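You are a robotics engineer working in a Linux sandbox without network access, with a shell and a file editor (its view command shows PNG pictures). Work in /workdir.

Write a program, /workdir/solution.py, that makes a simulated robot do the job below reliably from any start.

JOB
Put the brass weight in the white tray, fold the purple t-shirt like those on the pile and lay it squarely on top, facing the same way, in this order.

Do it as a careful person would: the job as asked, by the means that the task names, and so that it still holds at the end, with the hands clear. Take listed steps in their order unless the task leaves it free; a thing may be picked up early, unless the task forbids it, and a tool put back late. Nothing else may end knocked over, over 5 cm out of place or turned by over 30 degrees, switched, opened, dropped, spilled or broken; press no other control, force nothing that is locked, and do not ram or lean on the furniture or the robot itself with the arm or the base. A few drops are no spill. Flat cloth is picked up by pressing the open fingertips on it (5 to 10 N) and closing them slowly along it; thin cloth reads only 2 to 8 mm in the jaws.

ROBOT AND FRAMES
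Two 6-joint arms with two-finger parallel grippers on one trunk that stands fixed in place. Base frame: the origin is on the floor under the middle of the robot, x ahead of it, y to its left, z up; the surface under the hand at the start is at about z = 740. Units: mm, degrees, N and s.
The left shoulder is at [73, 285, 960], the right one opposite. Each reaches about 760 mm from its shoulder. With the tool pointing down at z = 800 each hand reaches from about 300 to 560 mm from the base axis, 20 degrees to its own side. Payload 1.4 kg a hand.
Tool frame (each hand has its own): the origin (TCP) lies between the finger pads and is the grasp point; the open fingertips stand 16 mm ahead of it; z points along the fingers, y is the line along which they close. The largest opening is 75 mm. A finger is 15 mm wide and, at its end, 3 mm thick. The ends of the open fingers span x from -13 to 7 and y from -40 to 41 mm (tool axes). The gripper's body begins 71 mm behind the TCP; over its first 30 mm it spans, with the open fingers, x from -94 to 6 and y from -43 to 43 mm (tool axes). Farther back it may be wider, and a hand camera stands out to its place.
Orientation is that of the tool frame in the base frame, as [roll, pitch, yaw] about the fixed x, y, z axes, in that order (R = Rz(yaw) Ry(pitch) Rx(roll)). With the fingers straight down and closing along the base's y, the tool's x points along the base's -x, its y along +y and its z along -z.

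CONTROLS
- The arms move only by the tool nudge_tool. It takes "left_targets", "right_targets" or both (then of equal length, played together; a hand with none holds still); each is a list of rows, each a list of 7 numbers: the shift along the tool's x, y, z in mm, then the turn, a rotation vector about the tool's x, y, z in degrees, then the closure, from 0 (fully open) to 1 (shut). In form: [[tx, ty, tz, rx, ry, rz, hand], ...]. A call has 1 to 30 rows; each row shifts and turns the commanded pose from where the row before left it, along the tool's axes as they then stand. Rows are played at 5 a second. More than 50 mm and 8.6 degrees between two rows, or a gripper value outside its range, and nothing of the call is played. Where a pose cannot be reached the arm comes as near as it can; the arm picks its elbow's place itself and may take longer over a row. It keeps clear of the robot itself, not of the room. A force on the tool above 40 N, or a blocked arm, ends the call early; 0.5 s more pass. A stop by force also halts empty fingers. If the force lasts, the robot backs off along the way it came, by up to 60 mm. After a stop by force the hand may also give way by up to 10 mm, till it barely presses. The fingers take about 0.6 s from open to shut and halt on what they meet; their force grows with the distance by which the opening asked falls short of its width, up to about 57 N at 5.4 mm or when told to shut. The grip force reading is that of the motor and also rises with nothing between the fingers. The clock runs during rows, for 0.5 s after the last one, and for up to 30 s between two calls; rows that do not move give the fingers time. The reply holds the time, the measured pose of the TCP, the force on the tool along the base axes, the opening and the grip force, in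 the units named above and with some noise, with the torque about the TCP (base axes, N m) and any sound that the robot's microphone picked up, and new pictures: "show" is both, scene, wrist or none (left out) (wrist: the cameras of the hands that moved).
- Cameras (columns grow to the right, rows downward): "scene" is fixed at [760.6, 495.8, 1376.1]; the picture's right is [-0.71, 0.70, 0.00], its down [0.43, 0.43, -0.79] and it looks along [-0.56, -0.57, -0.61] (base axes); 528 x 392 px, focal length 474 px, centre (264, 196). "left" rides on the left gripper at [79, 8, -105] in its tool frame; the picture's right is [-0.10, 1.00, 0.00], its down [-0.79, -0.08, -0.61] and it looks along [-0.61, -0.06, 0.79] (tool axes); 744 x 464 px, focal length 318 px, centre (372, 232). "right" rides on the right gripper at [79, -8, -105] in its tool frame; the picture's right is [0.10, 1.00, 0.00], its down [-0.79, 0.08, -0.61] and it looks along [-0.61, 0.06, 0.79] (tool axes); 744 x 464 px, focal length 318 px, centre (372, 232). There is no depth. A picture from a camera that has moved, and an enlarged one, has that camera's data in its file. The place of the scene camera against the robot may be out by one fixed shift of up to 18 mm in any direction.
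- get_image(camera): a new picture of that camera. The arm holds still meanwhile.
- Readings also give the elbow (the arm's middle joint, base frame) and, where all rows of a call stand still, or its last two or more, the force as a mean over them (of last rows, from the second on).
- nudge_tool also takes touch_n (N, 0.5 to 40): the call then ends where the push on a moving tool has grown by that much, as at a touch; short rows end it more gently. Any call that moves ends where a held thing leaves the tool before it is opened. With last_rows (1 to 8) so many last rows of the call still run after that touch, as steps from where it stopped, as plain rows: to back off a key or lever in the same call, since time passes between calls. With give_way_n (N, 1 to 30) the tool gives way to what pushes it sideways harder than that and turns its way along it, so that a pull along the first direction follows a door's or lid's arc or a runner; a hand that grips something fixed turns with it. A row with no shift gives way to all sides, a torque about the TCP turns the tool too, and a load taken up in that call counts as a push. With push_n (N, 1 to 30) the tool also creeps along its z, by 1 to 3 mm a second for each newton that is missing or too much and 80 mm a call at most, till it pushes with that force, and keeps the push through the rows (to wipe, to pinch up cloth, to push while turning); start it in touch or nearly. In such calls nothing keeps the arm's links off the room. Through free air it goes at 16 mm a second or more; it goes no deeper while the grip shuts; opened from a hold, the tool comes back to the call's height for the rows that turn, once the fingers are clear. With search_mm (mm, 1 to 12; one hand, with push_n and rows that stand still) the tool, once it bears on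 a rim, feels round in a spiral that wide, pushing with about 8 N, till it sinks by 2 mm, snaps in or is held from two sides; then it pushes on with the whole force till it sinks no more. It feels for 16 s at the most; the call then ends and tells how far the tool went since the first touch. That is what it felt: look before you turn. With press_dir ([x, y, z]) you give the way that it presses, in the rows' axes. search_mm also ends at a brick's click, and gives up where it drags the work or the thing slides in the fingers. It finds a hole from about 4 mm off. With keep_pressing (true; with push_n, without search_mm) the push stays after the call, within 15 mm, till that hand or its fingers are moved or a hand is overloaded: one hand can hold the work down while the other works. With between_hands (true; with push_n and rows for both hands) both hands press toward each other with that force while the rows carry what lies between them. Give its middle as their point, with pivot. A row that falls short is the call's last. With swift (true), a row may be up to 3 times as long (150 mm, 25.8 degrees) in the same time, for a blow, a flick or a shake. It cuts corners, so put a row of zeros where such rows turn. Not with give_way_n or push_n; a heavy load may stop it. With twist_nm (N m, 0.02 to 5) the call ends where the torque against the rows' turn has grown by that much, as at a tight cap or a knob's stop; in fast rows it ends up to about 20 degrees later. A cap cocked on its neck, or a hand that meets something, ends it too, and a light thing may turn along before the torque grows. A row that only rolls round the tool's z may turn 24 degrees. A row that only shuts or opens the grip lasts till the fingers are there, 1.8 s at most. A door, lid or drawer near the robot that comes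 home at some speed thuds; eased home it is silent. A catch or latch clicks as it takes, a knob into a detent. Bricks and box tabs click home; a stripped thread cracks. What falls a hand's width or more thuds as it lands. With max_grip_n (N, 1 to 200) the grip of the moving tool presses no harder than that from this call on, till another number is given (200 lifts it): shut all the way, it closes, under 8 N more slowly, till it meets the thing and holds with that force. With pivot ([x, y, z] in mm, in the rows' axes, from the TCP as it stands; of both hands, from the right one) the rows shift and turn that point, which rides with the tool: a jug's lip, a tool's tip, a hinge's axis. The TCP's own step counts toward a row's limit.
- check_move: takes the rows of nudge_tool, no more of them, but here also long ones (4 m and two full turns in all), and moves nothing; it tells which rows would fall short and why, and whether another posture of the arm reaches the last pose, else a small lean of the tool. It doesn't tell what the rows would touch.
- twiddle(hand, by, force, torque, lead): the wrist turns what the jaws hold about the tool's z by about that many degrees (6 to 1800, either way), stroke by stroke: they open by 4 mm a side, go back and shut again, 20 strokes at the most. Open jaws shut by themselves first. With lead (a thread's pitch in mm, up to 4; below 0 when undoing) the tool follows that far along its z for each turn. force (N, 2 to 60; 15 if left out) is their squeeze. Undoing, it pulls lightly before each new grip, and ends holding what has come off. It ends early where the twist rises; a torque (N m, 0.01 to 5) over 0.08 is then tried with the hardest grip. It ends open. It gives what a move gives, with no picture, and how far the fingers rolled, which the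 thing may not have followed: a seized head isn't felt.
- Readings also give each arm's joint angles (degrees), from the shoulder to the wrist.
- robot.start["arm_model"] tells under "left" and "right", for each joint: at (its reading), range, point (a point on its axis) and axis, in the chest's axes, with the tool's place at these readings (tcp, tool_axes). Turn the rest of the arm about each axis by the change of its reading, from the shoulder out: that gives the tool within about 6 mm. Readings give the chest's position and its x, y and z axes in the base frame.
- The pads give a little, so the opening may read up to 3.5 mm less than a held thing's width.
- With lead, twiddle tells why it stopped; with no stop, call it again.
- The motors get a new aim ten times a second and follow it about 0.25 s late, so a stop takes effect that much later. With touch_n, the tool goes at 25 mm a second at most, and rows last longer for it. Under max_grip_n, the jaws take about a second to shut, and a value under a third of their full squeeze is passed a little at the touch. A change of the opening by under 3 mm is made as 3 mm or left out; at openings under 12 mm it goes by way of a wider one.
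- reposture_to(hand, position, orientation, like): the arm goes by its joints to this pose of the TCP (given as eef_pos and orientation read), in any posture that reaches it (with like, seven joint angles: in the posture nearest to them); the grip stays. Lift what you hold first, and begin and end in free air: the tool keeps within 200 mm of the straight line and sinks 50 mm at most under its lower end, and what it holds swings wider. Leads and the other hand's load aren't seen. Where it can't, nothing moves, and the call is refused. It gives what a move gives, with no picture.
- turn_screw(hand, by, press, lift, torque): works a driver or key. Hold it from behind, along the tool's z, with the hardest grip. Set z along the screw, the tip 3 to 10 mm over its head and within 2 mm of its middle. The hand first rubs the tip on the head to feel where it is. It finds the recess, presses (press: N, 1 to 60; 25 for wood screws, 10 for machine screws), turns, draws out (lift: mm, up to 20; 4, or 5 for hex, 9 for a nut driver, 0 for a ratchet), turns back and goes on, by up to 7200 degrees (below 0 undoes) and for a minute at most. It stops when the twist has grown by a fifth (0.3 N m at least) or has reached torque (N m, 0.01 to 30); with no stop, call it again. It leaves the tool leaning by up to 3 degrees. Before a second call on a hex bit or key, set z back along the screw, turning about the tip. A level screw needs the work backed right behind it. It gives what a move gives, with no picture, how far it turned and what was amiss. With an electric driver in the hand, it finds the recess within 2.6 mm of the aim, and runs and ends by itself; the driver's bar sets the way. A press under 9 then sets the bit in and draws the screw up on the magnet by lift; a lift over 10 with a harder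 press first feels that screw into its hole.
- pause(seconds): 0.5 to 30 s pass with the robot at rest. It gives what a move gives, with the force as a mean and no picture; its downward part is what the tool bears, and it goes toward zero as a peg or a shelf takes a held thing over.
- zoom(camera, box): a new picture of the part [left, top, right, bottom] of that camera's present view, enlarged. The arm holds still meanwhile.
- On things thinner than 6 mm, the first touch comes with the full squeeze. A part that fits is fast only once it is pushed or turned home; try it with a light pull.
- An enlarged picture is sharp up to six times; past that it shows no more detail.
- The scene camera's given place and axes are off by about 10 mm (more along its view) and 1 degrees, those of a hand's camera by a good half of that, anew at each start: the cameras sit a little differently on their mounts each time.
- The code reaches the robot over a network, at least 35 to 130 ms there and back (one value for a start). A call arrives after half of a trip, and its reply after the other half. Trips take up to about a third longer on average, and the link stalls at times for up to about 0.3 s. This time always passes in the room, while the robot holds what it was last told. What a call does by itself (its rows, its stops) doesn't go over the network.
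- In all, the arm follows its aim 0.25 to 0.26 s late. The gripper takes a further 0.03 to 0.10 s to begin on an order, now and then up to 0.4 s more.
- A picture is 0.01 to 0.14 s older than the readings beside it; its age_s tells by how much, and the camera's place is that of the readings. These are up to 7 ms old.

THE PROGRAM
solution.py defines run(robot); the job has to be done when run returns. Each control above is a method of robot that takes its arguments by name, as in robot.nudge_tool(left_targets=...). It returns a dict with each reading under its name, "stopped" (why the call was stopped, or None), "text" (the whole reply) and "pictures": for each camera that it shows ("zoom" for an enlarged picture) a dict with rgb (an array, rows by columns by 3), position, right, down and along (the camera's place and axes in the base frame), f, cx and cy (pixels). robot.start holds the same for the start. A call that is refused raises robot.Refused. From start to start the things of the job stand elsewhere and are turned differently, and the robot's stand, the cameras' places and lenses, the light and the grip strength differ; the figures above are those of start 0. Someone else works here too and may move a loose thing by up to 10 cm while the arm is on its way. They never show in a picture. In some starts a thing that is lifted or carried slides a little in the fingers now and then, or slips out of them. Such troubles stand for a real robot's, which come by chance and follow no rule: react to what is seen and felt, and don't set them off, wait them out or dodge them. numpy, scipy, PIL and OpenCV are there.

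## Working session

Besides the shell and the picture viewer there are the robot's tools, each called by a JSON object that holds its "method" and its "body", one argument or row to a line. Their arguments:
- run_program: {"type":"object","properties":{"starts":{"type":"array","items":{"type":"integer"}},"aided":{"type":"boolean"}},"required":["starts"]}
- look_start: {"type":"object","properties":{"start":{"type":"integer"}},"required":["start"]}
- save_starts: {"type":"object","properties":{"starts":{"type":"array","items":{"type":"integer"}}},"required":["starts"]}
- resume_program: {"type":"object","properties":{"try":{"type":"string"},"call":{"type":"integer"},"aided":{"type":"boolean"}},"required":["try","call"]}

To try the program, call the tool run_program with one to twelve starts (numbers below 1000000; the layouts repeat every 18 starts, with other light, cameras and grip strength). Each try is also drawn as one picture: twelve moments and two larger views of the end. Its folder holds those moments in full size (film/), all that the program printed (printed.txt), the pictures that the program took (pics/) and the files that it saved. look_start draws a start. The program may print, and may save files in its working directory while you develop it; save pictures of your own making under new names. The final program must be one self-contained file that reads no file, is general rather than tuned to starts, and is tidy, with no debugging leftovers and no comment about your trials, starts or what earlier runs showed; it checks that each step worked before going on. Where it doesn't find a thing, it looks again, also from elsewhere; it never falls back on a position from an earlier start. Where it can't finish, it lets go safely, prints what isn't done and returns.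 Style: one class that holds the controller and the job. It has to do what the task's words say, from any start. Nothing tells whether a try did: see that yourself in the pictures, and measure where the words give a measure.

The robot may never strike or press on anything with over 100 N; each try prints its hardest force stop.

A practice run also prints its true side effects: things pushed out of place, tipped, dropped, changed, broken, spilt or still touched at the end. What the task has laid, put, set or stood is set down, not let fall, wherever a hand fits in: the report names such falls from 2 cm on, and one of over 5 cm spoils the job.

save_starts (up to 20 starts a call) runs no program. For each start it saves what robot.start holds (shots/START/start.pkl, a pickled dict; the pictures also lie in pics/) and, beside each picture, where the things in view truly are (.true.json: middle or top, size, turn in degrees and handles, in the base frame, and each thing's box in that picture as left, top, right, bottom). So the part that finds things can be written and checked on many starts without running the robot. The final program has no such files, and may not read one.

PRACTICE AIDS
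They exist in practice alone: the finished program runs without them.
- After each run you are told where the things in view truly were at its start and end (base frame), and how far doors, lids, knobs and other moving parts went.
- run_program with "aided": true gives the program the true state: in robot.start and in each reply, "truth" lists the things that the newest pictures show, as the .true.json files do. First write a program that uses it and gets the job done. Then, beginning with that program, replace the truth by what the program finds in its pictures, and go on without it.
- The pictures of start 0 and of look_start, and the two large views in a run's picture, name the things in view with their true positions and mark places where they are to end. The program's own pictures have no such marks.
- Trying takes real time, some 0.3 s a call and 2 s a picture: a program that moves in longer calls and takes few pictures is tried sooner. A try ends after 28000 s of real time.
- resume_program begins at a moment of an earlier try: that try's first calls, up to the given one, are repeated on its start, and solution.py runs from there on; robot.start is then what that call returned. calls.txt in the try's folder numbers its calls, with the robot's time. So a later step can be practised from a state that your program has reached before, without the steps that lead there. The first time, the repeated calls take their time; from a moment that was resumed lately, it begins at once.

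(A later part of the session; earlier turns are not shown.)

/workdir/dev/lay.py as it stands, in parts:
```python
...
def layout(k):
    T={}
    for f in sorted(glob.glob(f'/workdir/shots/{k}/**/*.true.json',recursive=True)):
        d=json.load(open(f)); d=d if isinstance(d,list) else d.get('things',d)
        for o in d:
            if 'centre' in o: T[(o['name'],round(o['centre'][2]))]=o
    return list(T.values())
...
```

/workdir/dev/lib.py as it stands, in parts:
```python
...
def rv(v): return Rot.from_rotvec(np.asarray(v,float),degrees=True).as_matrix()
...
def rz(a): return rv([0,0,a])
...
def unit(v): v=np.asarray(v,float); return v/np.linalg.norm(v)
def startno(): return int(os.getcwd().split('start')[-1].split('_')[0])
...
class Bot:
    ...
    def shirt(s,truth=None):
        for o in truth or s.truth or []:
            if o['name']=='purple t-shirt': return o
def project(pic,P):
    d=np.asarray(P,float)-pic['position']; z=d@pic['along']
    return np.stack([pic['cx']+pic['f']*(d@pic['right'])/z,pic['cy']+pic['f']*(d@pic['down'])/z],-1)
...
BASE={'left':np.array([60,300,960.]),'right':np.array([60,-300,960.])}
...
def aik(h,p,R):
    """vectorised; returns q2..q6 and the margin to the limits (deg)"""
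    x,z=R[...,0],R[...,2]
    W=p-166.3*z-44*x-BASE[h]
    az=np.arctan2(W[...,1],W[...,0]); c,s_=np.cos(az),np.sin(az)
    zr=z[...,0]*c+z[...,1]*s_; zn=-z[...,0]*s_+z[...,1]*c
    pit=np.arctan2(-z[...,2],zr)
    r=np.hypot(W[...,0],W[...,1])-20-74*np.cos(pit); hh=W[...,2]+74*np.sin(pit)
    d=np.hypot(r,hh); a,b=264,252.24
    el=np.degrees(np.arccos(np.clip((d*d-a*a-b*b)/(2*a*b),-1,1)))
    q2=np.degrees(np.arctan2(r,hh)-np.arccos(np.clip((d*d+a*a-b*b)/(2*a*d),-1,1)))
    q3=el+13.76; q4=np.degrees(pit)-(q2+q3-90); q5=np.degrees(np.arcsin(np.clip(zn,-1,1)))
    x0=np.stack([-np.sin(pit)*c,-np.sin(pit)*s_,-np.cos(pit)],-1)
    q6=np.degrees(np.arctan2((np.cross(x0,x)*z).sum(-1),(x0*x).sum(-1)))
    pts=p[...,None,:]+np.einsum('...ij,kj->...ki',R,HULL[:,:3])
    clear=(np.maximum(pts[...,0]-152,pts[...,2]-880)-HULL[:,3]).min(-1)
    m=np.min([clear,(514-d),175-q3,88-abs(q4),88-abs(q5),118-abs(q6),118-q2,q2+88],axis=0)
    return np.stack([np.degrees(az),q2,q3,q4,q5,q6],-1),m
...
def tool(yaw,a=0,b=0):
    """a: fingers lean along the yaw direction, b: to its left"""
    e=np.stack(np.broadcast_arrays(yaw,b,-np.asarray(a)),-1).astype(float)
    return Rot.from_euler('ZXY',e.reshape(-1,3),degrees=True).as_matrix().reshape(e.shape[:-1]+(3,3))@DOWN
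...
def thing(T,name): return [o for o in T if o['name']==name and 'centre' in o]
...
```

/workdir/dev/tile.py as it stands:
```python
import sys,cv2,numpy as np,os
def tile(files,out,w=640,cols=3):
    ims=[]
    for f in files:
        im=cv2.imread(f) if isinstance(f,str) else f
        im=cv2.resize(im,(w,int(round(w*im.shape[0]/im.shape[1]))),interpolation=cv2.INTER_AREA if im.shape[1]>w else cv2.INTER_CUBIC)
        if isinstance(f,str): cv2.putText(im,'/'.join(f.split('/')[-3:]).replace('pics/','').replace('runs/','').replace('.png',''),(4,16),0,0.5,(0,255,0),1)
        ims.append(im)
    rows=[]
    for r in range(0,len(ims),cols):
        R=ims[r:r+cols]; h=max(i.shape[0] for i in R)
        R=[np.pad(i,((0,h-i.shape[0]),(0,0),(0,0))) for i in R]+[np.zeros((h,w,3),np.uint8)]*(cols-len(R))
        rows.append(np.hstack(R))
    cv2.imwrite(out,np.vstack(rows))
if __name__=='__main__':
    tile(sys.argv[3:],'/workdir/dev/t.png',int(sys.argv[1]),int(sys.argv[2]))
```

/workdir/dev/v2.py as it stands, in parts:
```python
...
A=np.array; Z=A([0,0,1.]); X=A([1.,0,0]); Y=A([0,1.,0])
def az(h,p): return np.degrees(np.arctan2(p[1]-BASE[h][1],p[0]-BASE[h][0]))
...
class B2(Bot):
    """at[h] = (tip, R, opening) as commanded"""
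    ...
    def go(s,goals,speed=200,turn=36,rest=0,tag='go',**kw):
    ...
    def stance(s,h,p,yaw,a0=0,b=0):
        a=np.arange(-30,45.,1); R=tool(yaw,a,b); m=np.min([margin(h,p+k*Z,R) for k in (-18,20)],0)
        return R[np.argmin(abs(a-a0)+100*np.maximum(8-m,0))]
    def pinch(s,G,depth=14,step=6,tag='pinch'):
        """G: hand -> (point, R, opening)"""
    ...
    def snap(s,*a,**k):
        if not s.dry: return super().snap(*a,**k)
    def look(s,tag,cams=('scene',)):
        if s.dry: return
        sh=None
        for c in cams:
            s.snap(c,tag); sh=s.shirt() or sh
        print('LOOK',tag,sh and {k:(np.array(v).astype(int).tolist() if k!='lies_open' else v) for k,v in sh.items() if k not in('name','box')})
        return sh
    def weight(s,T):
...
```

View /workdir/dev/t.png

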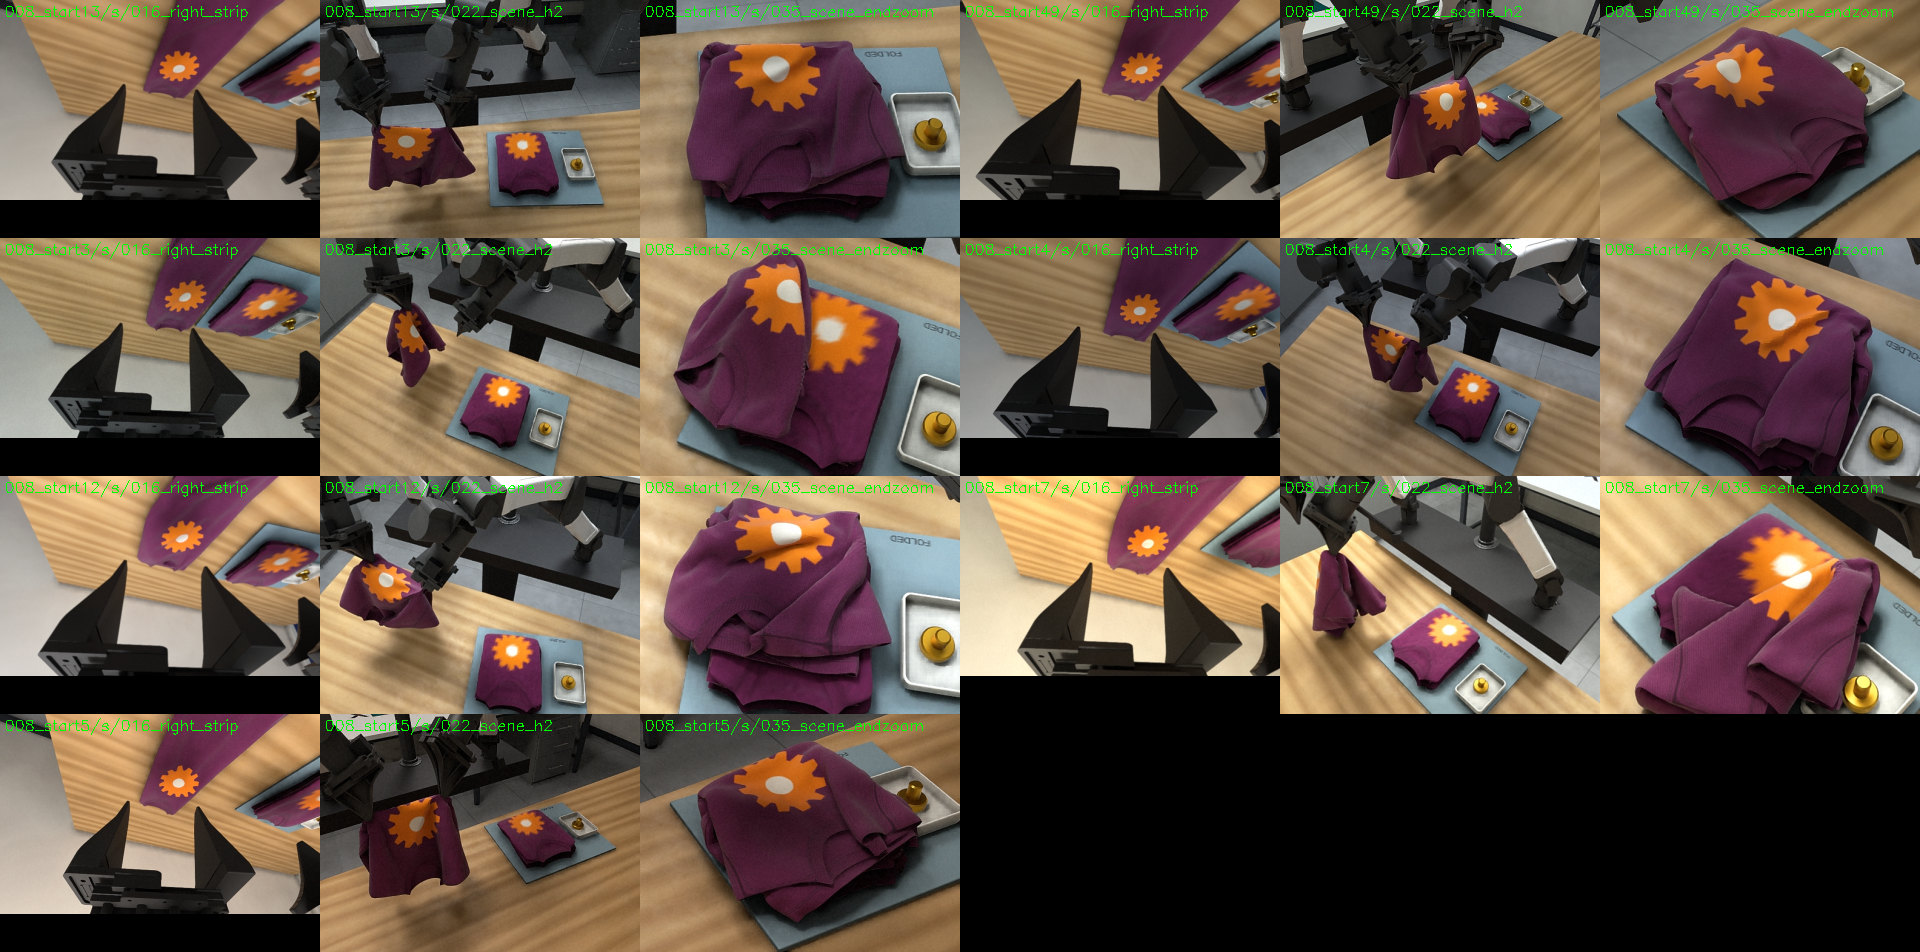

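```bash
cd /workdir; cat > dev/crop.py <<'E'
import sys,glob; sys.path.insert(0,'/workdir/dev')
from lib import *
from tile import tile
run,w,starts,tags=sys.argv[1],int(sys.argv[2]),sys.argv[3].split(),sys.argv[4].split()
ims=[]
for s in starts:
    for t in tags:
        f=sorted(glob.glob(f'/workdir/runs/{run}_start{s}*/s/*_{t}.pkl') if not os.path.exists(f'/workdir/runs/{run}_start{s}') else glob.glob(f'/workdir/runs/{run}_start{s}/s/*_{t}.pkl'))
        if not f: ims.append(np.zeros((w,w,3),np.uint8)); continue
        d=pickle.load(open(f[-1],'rb')); pic=d['pic']; sh=thing(d['truth'] or [],'purple t-shirt'); c=np.array(sh[0]['centre'] if sh else [450,0,800.])
        uv=project(pic,c); r=pic['f']*230/((c-pic['position'])@pic['along']); k=w/2/r
        im=cv2.warpAffine(pic['rgb'][:,:,::-1],np.array([[k,0,w/2-k*uv[0]],[0,k,w/2-k*uv[1]]]),(w,w),flags=cv2.INTER_CUBIC)
        im=(255*(im/255)**.7).astype(np.uint8); cv2.putText(im,f'{s} {t}',(4,16),0,.5,(0,255,0),1); ims.append(im)
tile(ims,'/workdir/dev/t.png',w,int(sys.argv[5]) if len(sys.argv)>5 else len(tags))
E
python dev/crop.py 008 320 "49 5 13" "scene_strip scene_h1 scene_h2 scene_over scene_mid scene_down"; grep -h -E "STRIP|LOOK (strip|h2|over|end)" runs/008_start{49,5,13}/log.txt | cut -c1-330
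```

```text
LOOK strip {'centre': [490, -128, 747], 'corners': [[261, -34, 744], [268, -226, 742], [687, -212, 745], [676, -44, 753]], 'top_z': 763, 'own_corners': [[254, -79, 742], [267, -154, 742], [600, -60, 741], [597, -192, 751]], 'lies_open': 0.5, 'neck': [686, -126, 742]}
STRIP [ 479.4 -129.   746.1] 0.26684817365688923 179.67301181041444
LOOK h2 {'centre': [490, -135, 947], 'corners': [[441, -238, 831], [521, -281, 912], [540, -23, 887], [428, -40, 827]], 'top_z': 1068, 'own_corners': [[447, -39, 818], [434, -230, 836], [492, -199, 873], [497, -81, 864]], 'lies_open': 0.18, 'neck': [519, -139, 863]}
LOOK over {'centre': [588, 160, 904], 'corners': [[518, 62, 790], [614, 19, 853], [639, 279, 857], [515, 266, 800]], 'top_z': 1016, 'own_corners': [[540, 262, 789], [536, 50, 780], [592, 104, 823], [599, 208, 832]], 'lies_open': 0.18, 'neck': [619, 167, 822]}
LOOK end {'centre': [439, 177, 798], 'corners': [[329, 271, 808], [331, 106, 793], [510, 49, 782], [522, 289, 760]], 'top_z': 830, 'own_corners': [[520, 285, 750], [516, 77, 760], [522, 107, 794], [509, 218, 795]], 'lies_open': 0.34, 'neck': [540, 171, 794]}
LOOK strip {'centre': [522, -157, 748], 'corners': [[293, -261, 744], [711, -239, 742], [728, -91, 746], [312, -37, 752]], 'top_z': 767, 'own_corners': [[299, -99, 742], [291, -238, 740], [600, -90, 741], [627, -220, 744]], 'lies_open': 0.52, 'neck': [721, -162, 742]}
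STRIP [ 516.4 -157.2  745.9] -2.191407428426211 185.5597841692004
LOOK h2 {'centre': [514, -155, 942], 'corners': [[458, -248, 830], [556, -280, 885], [601, -96, 877], [470, -42, 836]], 'top_z': 1057, 'own_corners': [[488, -46, 826], [478, -258, 824], [496, -178, 876], [510, -118, 846]], 'lies_open': 0.15, 'neck': [533, -157, 850]}
LOOK over {'centre': [617, 237, 894], 'corners': [[554, 343, 812], [604, 116, 896], [646, 111, 816], [679, 325, 837]], 'top_z': 1020, 'own_corners': [[580, 352, 799], [596, 154, 752], [606, 203, 809], [615, 288, 810]], 'lies_open': 0.14, 'neck': [628, 260, 805]}
LOOK end {'centre': [479, 233, 796], 'corners': [[376, 326, 794], [379, 133, 796], [592, 134, 764], [567, 341, 761]], 'top_z': 831, 'own_corners': [[567, 341, 761], [583, 138, 759], [552, 185, 795], [570, 271, 797]], 'lies_open': 0.35, 'neck': [575, 231, 796]}
LOOK strip {'centre': [492, -132, 746], 'corners': [[273, -25, 754], [268, -225, 753], [694, -214, 749], [681, -47, 749]], 'top_z': 762, 'own_corners': [[272, -37, 742], [268, -153, 741], [603, -62, 741], [592, -192, 751]], 'lies_open': 0.52, 'neck': [691, -134, 742]}
STRIP [ 485.3 -128.   751.2] -0.8036395380994428 182.92367544968076
LOOK h2 {'centre': [493, -140, 945], 'corners': [[402, -219, 864], [548, -258, 893], [537, 7, 889], [525, 9, 885]], 'top_z': 1062, 'own_corners': [[454, -69, 811], [471, -226, 838], [490, -139, 878], [498, -23, 858]], 'lies_open': 0.16, 'neck': [524, -181, 857]}
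LOOK over {'centre': [587, 152, 902], 'corners': [[507, 70, 807], [633, 31, 845], [629, 296, 854], [562, 266, 861]], 'top_z': 1016, 'own_corners': [[556, 237, 791], [575, 82, 784], [588, 154, 836], [589, 269, 823]], 'lies_open': 0.16, 'neck': [617, 109, 814]}
LOOK end {'centre': [438, 160, 797], 'corners': [[328, 82, 802], [511, 39, 789], [559, 252, 787], [347, 272, 802]], 'top_z': 830, 'own_corners': [[554, 243, 783], [524, 58, 770], [497, 154, 794], [519, 264, 799]], 'lies_open': 0.34, 'neck': [539, 121, 793]}
```

View /workdir/dev/t.png

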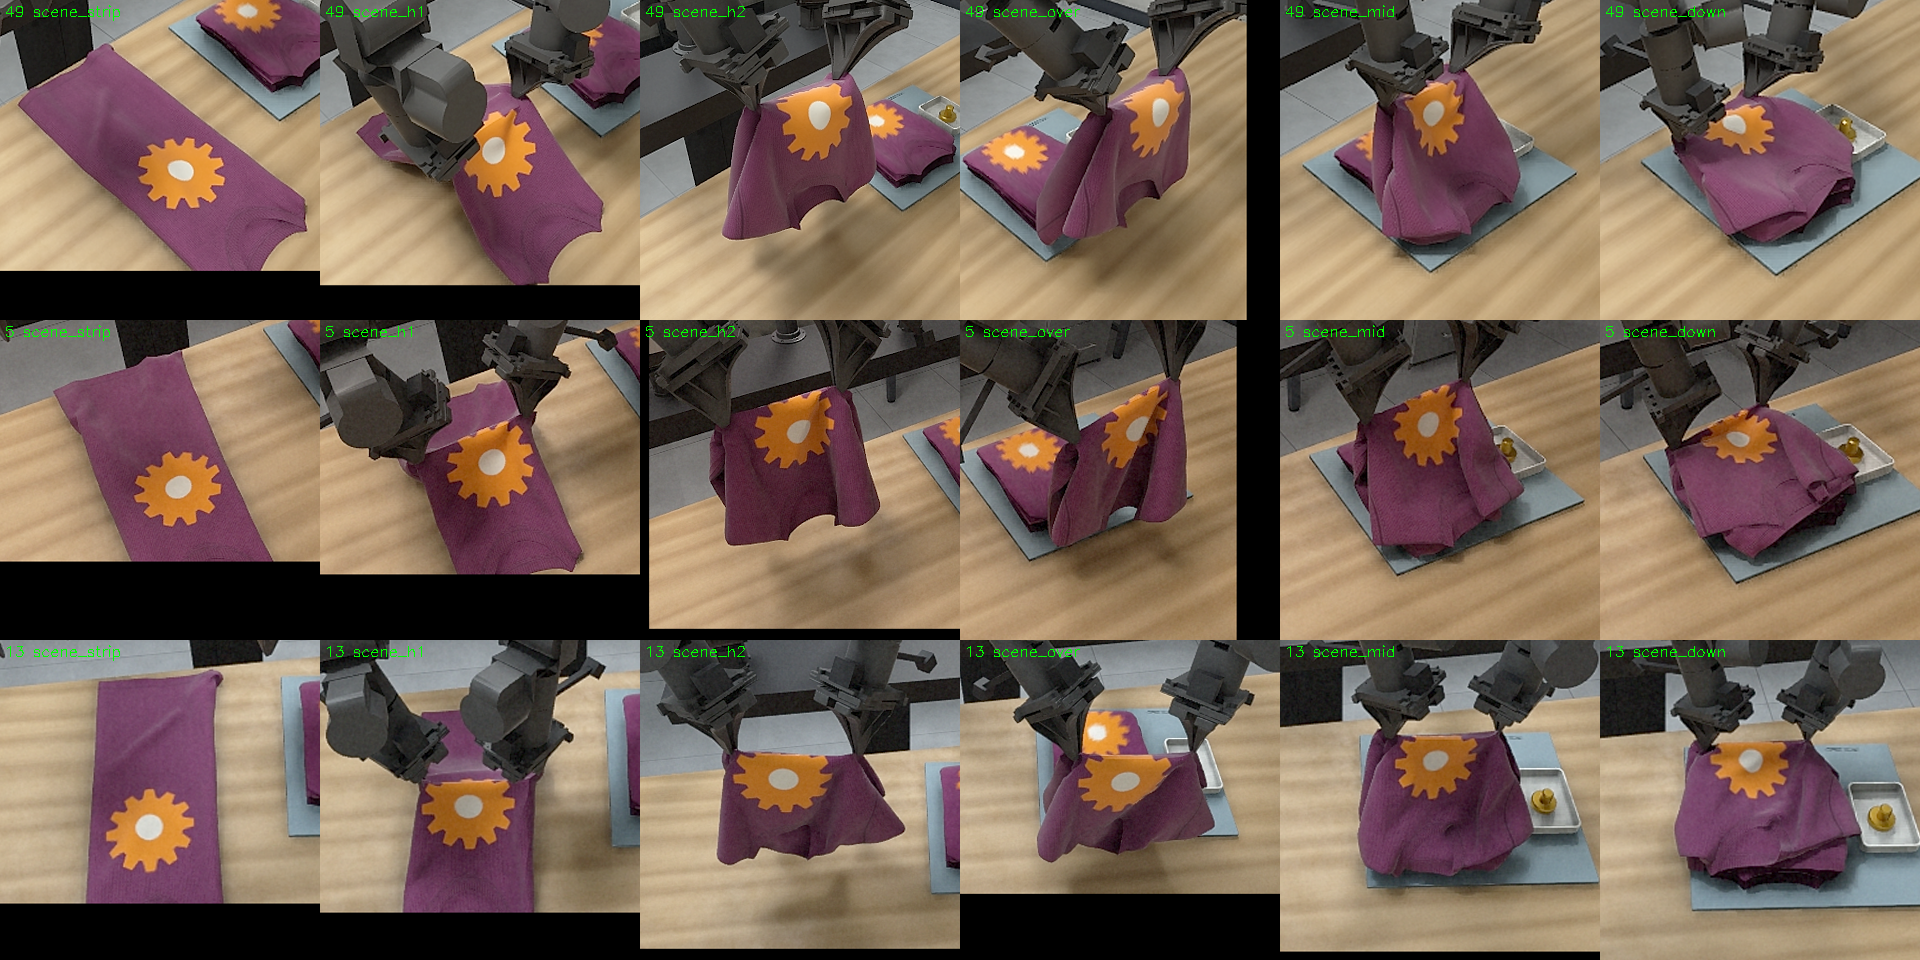

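```bash
cd /workdir/dev; grep -A2 "\[laid\]" ../runs/008_start31/log.txt | cut -c1-200; cat > seq2.py <<'E'
from v2 import *
L,Rt='left','right'
def seq(b,T,hr=190,extra=30,half=222,u1=140,u=90,th=25,yl=-25,yr=-25,op=40,tn=18,tf=180,pull=6,low=0,doweight=True):
    sh=thing(T,'purple t-shirt')[0]; xh=sh['corners'][0][0]; yc=sh['centre'][1]
    pile=max(thing(T,'folded purple t-shirt'),key=lambda o:o['centre'][2]); py=pile['yaw']+90; pc=A(pile['centre']); pc[2]=790
    b.weight(T)
    P={L:A([xh+half,yc+u1,744]),Rt:A([xh+half,yc-u1,744])}
    v=(BASE[L]-P[L])*[1,1,0]; over=np.linalg.norm(v)-600
    if over>30:
        b.pinch({Rt:(P[L],b.stance(Rt,P[L],20),30)},tag='pre')
        P[L]=P[L]+unit(v)*over
        b.go({Rt:[(b.at[Rt][0]+30*Z,),(P[L]+16*Z,)]},speed=120,tag='predrag'); b.go({Rt:(None,None,30)},tag='open')
        b.go({Rt:[(P[L]+80*Z,),(P[L]+[-40,-230,200],tool(0,15))]},tag='preup')
        sh=b.look('drag',('scene','right'))
        if b.dry: P[Rt]=P[Rt]+unit(v)*over
        else:
            C=A(sh['own_corners']); r=C[2]-C[1]; sy=np.degrees(np.arctan2(r[1],r[0])-np.arctan2(-86,346)); P[Rt]=C[2]+rz(sy)@[half-346,252-u1,0]; P[Rt][2]=744
    y0=np.degrees(np.arctan2(*(P[L]-P[Rt])[1::-1]))-90
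    R0={L:b.stance(L,P[L],az(L,P[L])-10),Rt:b.stance(Rt,P[Rt],55,10)}
    b.go({L:([380,0,900],R0[L])},tag='toHalf')
    b.pinch({h:(P[h],R0[h],30) for h in H},tag='half')
    def pair(pts,**k):
        b.go({h:[(c+sg*(u1+2)*rz(a)[:,1],rz((a-y0)*(h==Rt))@R0[h]) for c,a in pts] for h,sg in ((L,1),(Rt,-1))},**k)
    d,side=rz(th)[:,0],rz(th)[:,1]
    near=A([max(xh-15,280),min(pc[1]-240,-170),744]); f=near-tn*d-u*side
    m=(P[L]+P[Rt])/2
    pair([(m+120*Z,y0),(m+270*Z,y0),(f+290*d+270*Z,th)],speed=150,tag='hang',rest=2); b.look('hang',('scene','left'))
    pair([(f+270*d+225*Z,th),(f+190*d+170*Z,th),(f+30*d+30*Z,th),(f+14*Z,th)],speed=150,tag='halflay')
    b.go({h:(None,None,30) for h in H},tag='open')
    b.go({L:[(b.at[L][0]+70*Z,),(near+[110,130,180],tool(-30,20))],Rt:[(b.at[Rt][0]+70*Z,),(f+[90,0,220],tool(th,10))]},tag='view')
    b.look('halved',('scene','left','right'))
    P={L:f+tf*d+u*side,Rt:near}
    R0={L:b.stance(L,P[L],th+yl,5,-12*(yl>-60)),Rt:b.stance(Rt,P[Rt],th+yr,0 if yr<45 else 15,12*(yr<45))}
    b.pinch({h:(P[h],R0[h],op) for h in H},tag='side')
    D=tf-tn+pull
    def line(pts,**k):
        b.go({h:[(c+t*rz(a)[:,0],rz(a-th)@R0[h]) for c,a in pts] for h,t in ((L,D),(Rt,0))},**k)
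    d,side=rz(py)[:,0],rz(py)[:,1]; e=pc+(-114+tn)*d+u*side
    line([(near+150*Z,th),(near+[30,60,420],(th+py)/2),(e+385*Z,py)],speed=150,tag='top',rest=3); b.look('top',('scene','left','right'))
    t0=-hr-extra
    line([(e+side*t0/2+((370+hr)/2+10)*Z,py),(e+side*t0+hr*Z,py)],speed=120,tag='rev'); b.look('rev',('scene','left','right'))
    line([(e+side*t0*.45+(hr*.45+15-low)*Z,py)],speed=120,tag='mid'); b.look('mid')
    line([(e+28*Z,py)],speed=120,tag='down'); b.look('down',('scene','left','right'))
    b.go({h:(None,None,30) for h in H},tag='open')
    b.go({h:[(b.at[h][0]-25*b.at[h][1][:,2]+10*Z,),(b.at[h][0]-25*b.at[h][1][:,2]+80*Z,),(pc+[-60,sg*150,190],tool(-sg*40,20),75)] for h,sg in ((L,1),(Rt,-1))},tag='away')
    b.look('end',('scene','left','right'))
    if not b.dry:
        pic=b.r.start['pictures']['scene']; uv=project(pic,pc); r=pic['f']*200/np.linalg.norm(pc-pic['position']); hh,ww=pic['rgb'].shape[:2]
        b.snap('scene','endzoom',[max(uv[0]-r,0),max(uv[1]-r*.75,0),min(uv[0]+r,ww),min(uv[1]+r*.75,hh)])
def dry(seq):
    from lay import layout
    import sys
    kw=eval('dict(%s)'%' '.join(sys.argv[1:])); out={}
    for k in [3]+list(range(18)):
        b=B2(None); b.rep=[]
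        try: seq(b,layout(k),**kw)
        except AssertionError as e: print(k,str(e)[:50])
        for tag,n,g,m,tl in b.rep: out.setdefault(tag,[]).append((k,n,g,m,tl))
    for tag,v in out.items():
        if tag[0]!='w' and tag!='open': print(f'{tag:8s}',max(x[1] for x in v),'gap',min((x[2],x[0]) for x in v),*[f"{h} m {min((x[3][h],x[0]) for x in v)} tilt {min(x[4][h] for x in v)}-{max((x[4][h],x[0]) for x in v)}" for h in v[0][3]])
if __name__=='__main__': dry(seq)
E
python seq2.py; python seq2.py yr=65,yl=-25 | tail -7;
```

```text
  [laid] rows 12 gap (73, 'j4', 'up') margin {'left': 5, 'right': 8} tilt {'left': 26, 'right': 45}
laid       l t=49.0/412 p=[275.5 -58.2 777. ] dp=[  6.5 -13.3  10.2] dR=[-2.5 -1.3  0.4] F=[2.4, -2.0, 0.0] w=3.5 g=15.6 
laid       r t=49.0/412 p=[670.9 -52.1 768.3] dp=[-3.2  1.1  3.8] dR=[0.  1.  0.5] F=[-10.7, -4.9, 1.9] w=3.2 g=10.5 
pre0     12 gap ((314, 'ha', 'fo'), 15) right m (8, 4) tilt 0-(12, 11)
pre      10 gap ((314, 'ha', 'fo'), 15) right m (11, 4) tilt 0-(12, 11)
predrag  8 gap ((237, 'ha', 'fo'), 15) right m (10, 4) tilt 0-(12, 11)
preup    9 gap ((240, 'ha', 'fo'), 15) right m (18, 10) tilt 15-(15, 16)
toHalf   11 gap ((261, 'j4', 'fo'), 11) left m (18, 5) tilt 16-(34, 5)
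half0    10 gap ((126, 'ha', 'ha'), 1) left m (8, 1) tilt 16-(34, 5) right m (8, 5) tilt 10-(10, 17)
half     10 gap ((126, 'ha', 'ha'), 1) left m (9, 1) tilt 16-(34, 5) right m (20, 5) tilt 10-(10, 17)
hang     21 gap ((128, 'ha', 'ha'), 1) left m (8, 2) tilt 34-(43, 11) right m (8, 1) tilt 32-(42, 11)
halflay  19 gap ((98, 'j4', 'ha'), 12) left m (8, 0) tilt 8-(34, 5) right m (8, 0) tilt 10-(10, 17)
view     10 gap ((89, 'j4', 'ha'), 12) left m (8, 0) tilt 20-(20, 17) right m (16, 4) tilt 10-(10, 17)
side0    8 gap ((43, 'ha', 'j5'), 0) left m (8, 1) tilt 13-(21, 11) right m (21, 4) tilt 12-(12, 17)
side     11 gap ((43, 'ha', 'j5'), 0) left m (9, 3) tilt 13-(21, 11) right m (26, 0) tilt 12-(12, 17)
top      34 gap ((28, 'fo', 'ha'), 17) left m (8, 1) tilt 42-(60, 11) right m (7, 2) tilt 45-(81, 5)
rev      14 gap ((0, 'fo', 'j4'), 13) left m (7, 7) tilt 18-(54, 3) right m (8, 0) tilt 12-(22, 12)
mid      7 gap ((-10, 'fo', 'j4'), 8) left m (8, 11) tilt 13-(33, 3) right m (8, 13) tilt 12-(28, 5)
down     6 gap ((1, 'fo', 'j4'), 8) left m (9, 3) tilt 13-(23, 11) right m (8, 11) tilt 12-(46, 5)
away     14 gap ((1, 'fo', 'j4'), 10) left m (8, 5) tilt 20-(20, 17) right m (4, 5) tilt 20-(26, 5)
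side0    12 gap ((12, 'ha', 'ha'), 3) left m (8, 1) tilt 13-(21, 11) right m (21, 4) tilt 15-(15, 17)
side     11 gap ((12, 'ha', 'ha'), 3) left m (9, 3) tilt 13-(21, 11) right m (30, 3) tilt 15-(15, 17)
top      34 gap ((12, 'fo', 'j5'), 13) left m (8, 1) tilt 42-(60, 11) right m (8, 0) tilt 52-(89, 5)
rev      14 gap ((-44, 'fo', 'j4'), 17) left m (7, 7) tilt 18-(54, 3) right m (6, 7) tilt 15-(24, 12)
mid      7 gap ((-41, 'fo', 'j4'), 17) left m (8, 11) tilt 13-(33, 3) right m (9, 11) tilt 15-(37, 5)
down     6 gap ((-25, 'fo', 'j4'), 4) left m (9, 3) tilt 13-(23, 11) right m (8, 1) tilt 15-(54, 5)
away     10 gap ((-25, 'fo', 'j4'), 6) left m (8, 5) tilt 20-(20, 17) right m (8, 1) tilt 20-(26, 5)
```

```bash
cd /workdir/dev; sed -i 's/pts\[...,0\]-152/pts[...,0]-164/' lib.py; python - <<'E'
s=open('seq2.py').read()
s=s.replace("rz(a-th)@R0[h]) for c,a in pts] for h,t in ((L,D),(Rt,0))","rz(a)@rv([l,0,0])@rz(-th)@R0[h]) for c,a in pts] for h,t,l in ((L,D,-ll),(Rt,0,lr))").replace("doweight=True","ll=20,lr=10").replace("max(xh-15,280)","max(xh-15,290)")
open('seq2.py','w').write(s)
E
python seq2.py | tail -7; python seq2.py yr=65,yl=-25,ll=25,lr=20 | tail -7; python seq2.py yr=-25,yl=-70 | tail -7;  python seq2.py yr=0,yl=-35 | tail -7;
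```

```text
side0    8 gap ((42, 'ha', 'j5'), 0) left m (8, 1) tilt 14-(21, 11) right m (21, 4) tilt 12-(12, 17)
side     11 gap ((42, 'ha', 'j5'), 0) left m (10, 1) tilt 14-(21, 11) right m (24, 0) tilt 12-(12, 17)
top      34 gap ((47, 'fo', 'ha'), 17) left m (8, 1) tilt 53-(69, 4) right m (7, 1) tilt 44-(82, 5)
rev      14 gap ((45, 'fo', 'j4'), 17) left m (8, 0) tilt 34-(60, 3) right m (8, 0) tilt 21-(26, 12)
mid      7 gap ((32, 'fo', 'j4'), 13) left m (8, 4) tilt 34-(42, 11) right m (8, 12) tilt 21-(29, 5)
down     6 gap ((39, 'fo', 'j4'), 8) left m (9, 13) tilt 34-(40, 11) right m (8, 5) tilt 21-(46, 5)
away     14 gap ((41, 'up', 'ha'), 17) left m (8, 4) tilt 20-(20, 17) right m (4, 5) tilt 20-(26, 5)
side0    12 gap ((12, 'ha', 'ha'), 3) left m (8, 1) tilt 14-(21, 11) right m (21, 4) tilt 15-(15, 17)
side     11 gap ((12, 'ha', 'ha'), 3) left m (10, 1) tilt 14-(21, 11) right m (32, 3) tilt 15-(15, 17)
top      34 gap ((25, 'ha', 'ha'), 3) left m (8, 0) tilt 56-(71, 11) right m (8, 1) tilt 54-(89, 5)
rev      14 gap ((24, 'fo', 'j4'), 17) left m (8, 0) tilt 39-(61, 3) right m (8, 3) tilt 34-(35, 12)
mid      7 gap ((20, 'fo', 'j4'), 13) left m (8, 3) tilt 39-(46, 11) right m (9, 5) tilt 34-(38, 5)
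down     6 gap ((24, 'fo', 'j4'), 8) left m (8, 4) tilt 39-(45, 11) right m (8, 8) tilt 34-(56, 5)
away     10 gap ((30, 'fo', 'j4'), 17) left m (8, 4) tilt 20-(20, 17) right m (7, 11) tilt 20-(26, 5)
side0    8 gap ((27, 'j4', 'j4'), 0) left m (8, 4) tilt 17-(24, 3) right m (21, 4) tilt 12-(12, 17)
side     11 gap ((27, 'j4', 'j4'), 6) left m (9, 4) tilt 17-(24, 3) right m (24, 0) tilt 12-(12, 17)
top      34 gap ((34, 'j4', 'j4'), 1) left m (8, 0) tilt 51-(67, 4) right m (7, 1) tilt 44-(82, 5)
rev      14 gap ((34, 'fo', 'j4'), 17) left m (7, 17) tilt 36-(59, 3) right m (8, 0) tilt 21-(26, 12)
mid      7 gap ((40, 'fo', 'j4'), 13) left m (8, 4) tilt 36-(43, 11) right m (8, 12) tilt 21-(29, 5)
down     6 gap ((46, 'fo', 'j4'), 10) left m (11, 4) tilt 36-(43, 3) right m (8, 5) tilt 21-(46, 5)
away     14 gap ((46, 'fo', 'j4'), 17) left m (8, 5) tilt 20-(20, 17) right m (4, 5) tilt 20-(26, 5)
side0    8 gap ((30, 'j4', 'j4'), 3) left m (8, 0) tilt 16-(22, 11) right m (20, 4) tilt 12-(12, 17)
side     11 gap ((30, 'j4', 'j4'), 3) left m (10, 4) tilt 16-(22, 11) right m (42, 0) tilt 12-(12, 17)
top      34 gap ((38, 'j4', 'j4'), 3) left m (8, 0) tilt 54-(70, 4) right m (7, 8) tilt 49-(88, 5)
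rev      14 gap ((38, 'fo', 'j4'), 17) left m (8, 0) tilt 36-(60, 3) right m (8, 0) tilt 22-(31, 12)
mid      7 gap ((21, 'fo', 'j4'), 13) left m (9, 3) tilt 36-(45, 11) right m (8, 12) tilt 22-(35, 5)
down     6 gap ((30, 'fo', 'j4'), 13) left m (8, 4) tilt 36-(42, 11) right m (8, 5) tilt 22-(53, 5)
away     11 gap ((34, 'fo', 'j4'), 17) left m (8, 4) tilt 20-(20, 17) right m (4, 12) tilt 20-(26, 5)
```

```bash
cd /workdir; cat > solution.py <<'E'
import sys; sys.path.insert(0,'/workdir/dev')
from seq2 import *
V={13:dict(),49:dict(yr=0,yl=-35,op=30,hr=180),17:dict(yr=65,ll=25,lr=20,op=50,u1=150),3:dict(yl=-70,op=50),5:dict(u1=110,op=50,hr=200),8:dict(u1=150,half=228,low=30)}
@guard
def run(robot):
    v=V[startno()]; print(v); seq(B2(robot),robot.start['truth'],**v)
E
```

```text
(no output)
```

{"method": "run_program", "body": {
  "starts": [13,49,17,3,5,8],
  "aided": true
}}

```text
start 13: the program ran to its end; ended at 76 s after 52 calls; force stops 0; side effects: none; picture: runs/009_start13/film.png
truly, at the start (base frame, mm): brass weight middle [324.0, -23.0, 757.0], turned 72.0 degrees; white tray top [469.0, 348.0, 752.0], turned 84.0 degrees; purple t-shirt middle [529.0, -255.0, 742.0], its own corners (two of the hem, then the upper outer ends) [[298.0, -88.0, 742.0], [298.0, -421.0, 742.0], [644.0, -507.0, 743.0], [644.0, -3.0, 743.0]], the middle of its top edge [732.0, -255.0, 742.0], 100% lying open; folded purple t-shirt middle [445.0, 177.0, 779.0], turned -95.0 degrees; folded purple t-shirt middle [455.0, 175.0, 758.0], turned -98.0 degrees; shirt pile board middle [448.0, 231.0, 744.0], turned -96.0 degrees; white tray middle [469.0, 348.0, 759.0], turned -96.0 degrees
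truly, at the end (base frame, mm): brass weight middle [471.0, 347.0, 769.0], turned 128.0 degrees; white tray top [469.0, 348.0, 752.0], turned 84.0 degrees; purple t-shirt middle [439.0, 172.0, 803.0], its own corners (two of the hem, then the upper outer ends) [[523.0, 200.0, 791.0], [475.0, 180.0, 791.0], [473.0, 160.0, 790.0], [489.0, 183.0, 795.0]], the middle of its top edge [566.0, 167.0, 798.0], 34% lying open; white tray middle [469.0, 348.0, 759.0], turned -96.0 degrees; folded purple t-shirt middle [446.0, 177.0, 779.0], turned -95.0 degrees; shirt pile board middle [448.0, 231.0, 744.0], turned -96.0 degrees; folded purple t-shirt middle [456.0, 175.0, 758.0], turned -98.0 degrees

start 49: the program ran to its end; ended at 73 s after 52 calls; force stops 0; side effects: none; picture: runs/009_start49/film.png
truly, at the start (base frame, mm): brass weight middle [324.0, -23.0, 757.0], turned 72.0 degrees; white tray top [469.0, 348.0, 752.0], turned 84.0 degrees; purple t-shirt middle [529.0, -255.0, 742.0], its own corners (two of the hem, then the upper outer ends) [[298.0, -88.0, 742.0], [298.0, -421.0, 742.0], [644.0, -507.0, 743.0], [644.0, -3.0, 743.0]], the middle of its top edge [732.0, -255.0, 742.0], 100% lying open; folded purple t-shirt middle [445.0, 177.0, 779.0], turned -95.0 degrees; folded purple t-shirt middle [455.0, 175.0, 758.0], turned -98.0 degrees; shirt pile board middle [448.0, 231.0, 744.0], turned -96.0 degrees; white tray middle [469.0, 348.0, 759.0], turned -96.0 degrees
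truly, at the end (base frame, mm): brass weight middle [472.0, 348.0, 769.0], turned 129.0 degrees; white tray top [469.0, 348.0, 752.0], turned 84.0 degrees; purple t-shirt middle [390.0, 171.0, 795.0], its own corners (two of the hem, then the upper outer ends) [[327.0, 164.0, 769.0], [276.0, 149.0, 742.0], [461.0, 230.0, 791.0], [505.0, 154.0, 791.0]], the middle of its top edge [540.0, 158.0, 791.0], 35% lying open; white tray middle [469.0, 348.0, 759.0], turned -96.0 degrees; folded purple t-shirt middle [446.0, 177.0, 779.0], turned -95.0 degrees; shirt pile board middle [448.0, 231.0, 744.0], turned -96.0 degrees; folded purple t-shirt middle [455.0, 175.0, 758.0], turned -98.0 degrees

start 17: the program ran to its end; ended at 70 s after 52 calls; force stops 0; side effects: none; picture: runs/009_start17/film.png
truly, at the start (base frame, mm): brass weight middle [349.0, -38.0, 757.0], turned 117.0 degrees; white tray top [416.0, 316.0, 752.0], turned 80.0 degrees; purple t-shirt middle [479.0, -255.0, 742.0], its own corners (two of the hem, then the upper outer ends) [[248.0, -88.0, 742.0], [248.0, -421.0, 742.0], [594.0, -507.0, 743.0], [594.0, -2.0, 743.0]], the middle of its top edge [682.0, -255.0, 742.0], 100% lying open; folded purple t-shirt middle [379.0, 147.0, 779.0], turned -99.0 degrees; folded purple t-shirt middle [389.0, 144.0, 758.0], turned -102.0 degrees; shirt pile board middle [386.0, 201.0, 744.0], turned -100.0 degrees; white tray middle [416.0, 316.0, 759.0], turned -100.0 degrees
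truly, at the end (base frame, mm): brass weight middle [425.0, 315.0, 769.0], turned 170.0 degrees; white tray top [416.0, 316.0, 752.0], turned 80.0 degrees; purple t-shirt middle [290.0, 184.0, 799.0], its own corners (two of the hem, then the upper outer ends) [[273.0, 264.0, 824.0], [233.0, 57.0, 750.0], [309.0, 123.0, 791.0], [237.0, 245.0, 741.0]], the middle of its top edge [346.0, 175.0, 794.0], 20% lying open; white tray middle [416.0, 316.0, 759.0], turned -100.0 degrees; folded purple t-shirt middle [380.0, 147.0, 779.0], turned -99.0 degrees; shirt pile board middle [386.0, 201.0, 744.0], turned -100.0 degrees; folded purple t-shirt middle [390.0, 144.0, 758.0], turned -102.0 degrees

start 3: the program ran to its end; ended at 103 s after 60 calls; force stops 0; side effects: none; picture: runs/009_start3/film.png
truly, at the start (base frame, mm): brass weight middle [297.0, -169.0, 757.0], turned 67.0 degrees; white tray top [501.0, 200.0, 752.0], turned 93.0 degrees; purple t-shirt middle [530.0, -405.0, 742.0], its own corners (two of the hem, then the upper outer ends) [[298.0, -238.0, 742.0], [298.0, -571.0, 742.0], [644.0, -657.0, 743.0], [644.0, -152.0, 743.0]], the middle of its top edge [732.0, -405.0, 742.0], 100% lying open; folded purple t-shirt middle [505.0, 27.0, 779.0], turned -86.0 degrees; folded purple t-shirt middle [517.0, 34.0, 758.0], turned -88.0 degrees; shirt pile board middle [499.0, 82.0, 744.0], turned -87.0 degrees; white tray middle [501.0, 200.0, 759.0], turned -87.0 degrees
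truly, at the end (base frame, mm): brass weight middle [504.0, 202.0, 769.0], turned 117.0 degrees; white tray top [501.0, 200.0, 752.0], turned 93.0 degrees; purple t-shirt middle [495.0, 39.0, 800.0], its own corners (two of the hem, then the upper outer ends) [[577.0, 125.0, 792.0], [536.0, 28.0, 798.0], [560.0, 22.0, 790.0], [502.0, 28.0, 800.0]], the middle of its top edge [609.0, 79.0, 793.0], 33% lying open; white tray middle [501.0, 200.0, 759.0], turned -87.0 degrees; folded purple t-shirt middle [506.0, 27.0, 779.0], turned -86.0 degrees; shirt pile board middle [499.0, 82.0, 744.0], turned -87.0 degrees; folded purple t-shirt middle [518.0, 34.0, 758.0], turned -88.0 degrees

start 5: the program ran to its end; ended at 94 s after 61 calls; force stops 0; side effects: none; picture: runs/009_start5/film.png
truly, at the start (base frame, mm): brass weight middle [386.0, -4.0, 757.0], turned 71.0 degrees; white tray top [494.0, 400.0, 752.0], turned 86.0 degrees; purple t-shirt middle [579.0, -205.0, 742.0], its own corners (two of the hem, then the upper outer ends) [[348.0, -38.0, 742.0], [348.0, -371.0, 742.0], [694.0, -457.0, 743.0], [694.0, 48.0, 743.0]], the middle of its top edge [782.0, -205.0, 742.0], 100% lying open; folded purple t-shirt middle [476.0, 228.0, 779.0], turned -93.0 degrees; folded purple t-shirt middle [486.0, 228.0, 758.0], turned -96.0 degrees; shirt pile board middle [477.0, 283.0, 744.0], turned -94.0 degrees; white tray middle [494.0, 400.0, 759.0], turned -94.0 degrees
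truly, at the end (base frame, mm): brass weight middle [492.0, 403.0, 769.0], turned 126.0 degrees; white tray top [494.0, 400.0, 752.0], turned 86.0 degrees; purple t-shirt middle [432.0, 221.0, 789.0], its own corners (two of the hem, then the upper outer ends) [[279.0, 140.0, 751.0], [368.0, 262.0, 750.0], [569.0, 183.0, 791.0], [511.0, 254.0, 790.0]], the middle of its top edge [595.0, 253.0, 790.0], 42% lying open; white tray middle [494.0, 400.0, 759.0], turned -94.0 degrees; folded purple t-shirt middle [475.0, 233.0, 779.0], turned -97.0 degrees; shirt pile board middle [477.0, 283.0, 744.0], turned -94.0 degrees; folded purple t-shirt middle [485.0, 229.0, 758.0], turned -99.0 degrees

start 8: the program ran to its end; ended at 29 s after 17 calls; force stops 0; side effects: demo tee is still touched; picture: runs/009_start8/film.png
truly, at the start (base frame, mm): brass weight middle [363.0, -15.0, 757.0], turned 79.0 degrees; white tray top [461.0, 329.0, 752.0], turned 83.0 degrees; purple t-shirt middle [479.0, -255.0, 742.0], its own corners (two of the hem, then the upper outer ends) [[248.0, -88.0, 742.0], [248.0, -421.0, 742.0], [594.0, -507.0, 743.0], [594.0, -3.0, 743.0]], the middle of its top edge [682.0, -255.0, 742.0], 100% lying open; folded purple t-shirt middle [435.0, 159.0, 779.0], turned -96.0 degrees; folded purple t-shirt middle [445.0, 156.0, 758.0], turned -98.0 degrees; shirt pile board middle [439.0, 213.0, 744.0], turned -97.0 degrees; white tray middle [461.0, 329.0, 759.0], turned -97.0 degrees
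truly, at the end (base frame, mm): brass weight middle [467.0, 331.0, 769.0], turned 131.0 degrees; white tray top [461.0, 329.0, 752.0], turned 83.0 degrees; purple t-shirt middle [479.0, -242.0, 750.0], its own corners (two of the hem, then the upper outer ends) [[269.0, -73.0, 742.0], [270.0, -406.0, 742.0], [591.0, -488.0, 742.0], [532.0, -6.0, 741.0]], the middle of its top edge [668.0, -232.0, 742.0], 96% lying open; folded purple t-shirt middle [435.0, 159.0, 779.0], turned -96.0 degrees; folded purple t-shirt middle [445.0, 156.0, 758.0], turned -98.0 degrees; shirt pile board middle [439.0, 213.0, 744.0], turned -97.0 degrees; white tray middle [461.0, 329.0, 759.0], turned -97.0 degrees
```

```bash
cd /workdir; python dev/crop.py 009 270 "13 49 17 3 5 8" "scene_hang scene_halved scene_top scene_rev scene_mid scene_down scene_endzoom"; grep -H -E "^(side|half)  |reach|EXC" runs/009*/log.txt | sed 's/dR.*F=/F=/' | cut -c10-170
```

```text
start13/log.txt:half       l t=23.0/88 p=[ 526.9 -121.6  767.8] dp=[  8.6 -14.8  27.7] F=[-3.4, 2.7, 5.0] w=1.6 g=54.2 
start13/log.txt:half       r t=23.0/88 p=[ 521.2 -396.6  758.5] dp=[ 5.  -4.7 16.7] F=[-3.3, 0.7, 5.7] w=1.6 g=54.7 
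start13/log.txt:side       l t=53.1/399 p=[ 440.6 -109.3  765.1] dp=[  3.8 -10.5  23.7] F=[-5.7, 4.7, 4.7] w=3.2 g=53.9 
start13/log.txt:side       r t=53.1/399 p=[ 289.9 -168.5  756.8] dp=[ 2.4  3.5 15.4] F=[1.1, -1.8, 14.7] w=2.4 g=54.4 
start17/log.txt:half       l t=23.3/91 p=[ 470.1 -109.   764.3] dp=[ 5.  -8.9 23.3] F=[-0.1, 0.5, 4.6] w=0.0 g=43.7 
start17/log.txt:half       r t=23.3/91 p=[ 469.2 -406.6  757.5] dp=[ 3.6 -4.2 15.7] F=[-2.0, 0.4, 6.2] w=0.0 g=43.7 
start17/log.txt:side       l t=48.8/243 p=[ 440.  -103.2  760.4] dp=[ 3.9 -5.9 19. ] F=[-5.2, 4.1, 4.2] w=0.0 g=42.2 
start17/log.txt:side       r t=48.8/243 p=[ 287.6 -172.   757.2] dp=[ 2.2  0.8 15.9] F=[-2.4, -1.7, 21.3] w=4.9 g=11.3 
start3/log.txt:half       l t=53.7/403 p=[ 445.2 -174.9  766.3] dp=[ 10.2 -10.8  25.7] F=[-1.0, 0.5, 6.3] w=3.6 g=14.6 
start3/log.txt:half       r t=53.7/403 p=[ 489.7 -447.7  757.4] dp=[ 6.5 -1.3 15.6] F=[-2.8, 2.7, 5.1] w=2.6 g=6.9 
start3/log.txt:side       l t=82.8/691 p=[ 438.5 -153.8  767.5] dp=[  8.1 -12.7  26.8] F=[-2.8, 2.9, 6.1] w=4.0 g=54.1 
start3/log.txt:side       r t=82.8/691 p=[ 293.2 -210.5  758.6] dp=[ 6.9  4.8 17.2] F=[0.6, -2.7, 16.7] w=3.3 g=54.2 
start49/log.txt:half       l t=27.4/135 p=[ 524.3 -119.8  768.2] dp=[  8.8 -13.6  28.1] F=[-1.0, 0.6, 4.7] w=2.3 g=53.7 
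start49/log.txt:half       r t=27.4/135 p=[ 520.4 -397.1  758.4] dp=[ 3.7 -3.  16.6] F=[0.6, -0.2, 5.4] w=2.3 g=54.1 
start49/log.txt:side       l t=51.5/421 p=[ 440.3 -107.7  765.5] dp=[ 3.3 -8.9 23.9] F=[2.2, -1.7, 5.3] w=3.5 g=13.8 
start49/log.txt:side       r t=51.5/421 p=[ 290.2 -172.7  758.4] dp=[ 3.9 -2.7 16.7] F=[-0.2, -3.5, 15.2] w=3.9 g=15.6 
start5/log.txt:half       l t=41.4/221 p=[534.8 -66.  754.7] dp=[ 4.7 -6.6 14.1] F=[-2.1, 0.2, 2.0] w=3.3 g=11.7 
start5/log.txt:half       r t=41.4/221 p=[ 556.9 -286.2  760. ] dp=[ 6.8 -3.3 18.2] F=[0.4, -1.3, 6.7] w=3.2 g=10.3 
start5/log.txt:side       l t=71.0/564 p=[ 481.5 -103.   755.3] dp=[ 4.4 -6.1 14.4] F=[0.8, -1.4, 0.9] w=2.3 g=54.1 
start5/log.txt:side       r t=71.0/564 p=[ 334.3 -172.9  760.5] dp=[ 6.  -3.2 19.1] F=[0.7, -2.2, 14.7] w=5.0 g=9.9 
start8/log.txt:half       l t=27.1/144 p=[ 479.3 -111.4  767.5] dp=[ 8.3 -8.  26.5] F=[3.8, -2.4, 7.3] w=1.9 g=57.2 
start8/log.txt:half       r t=27.1/144 p=[ 479.1 -405.9  758.6] dp=[ 6.4 -5.7 16.8] F=[-1.4, -1.4, 6.2] w=0.0 g=44.1 
start8/log.txt:EXC  line 58, in go
```

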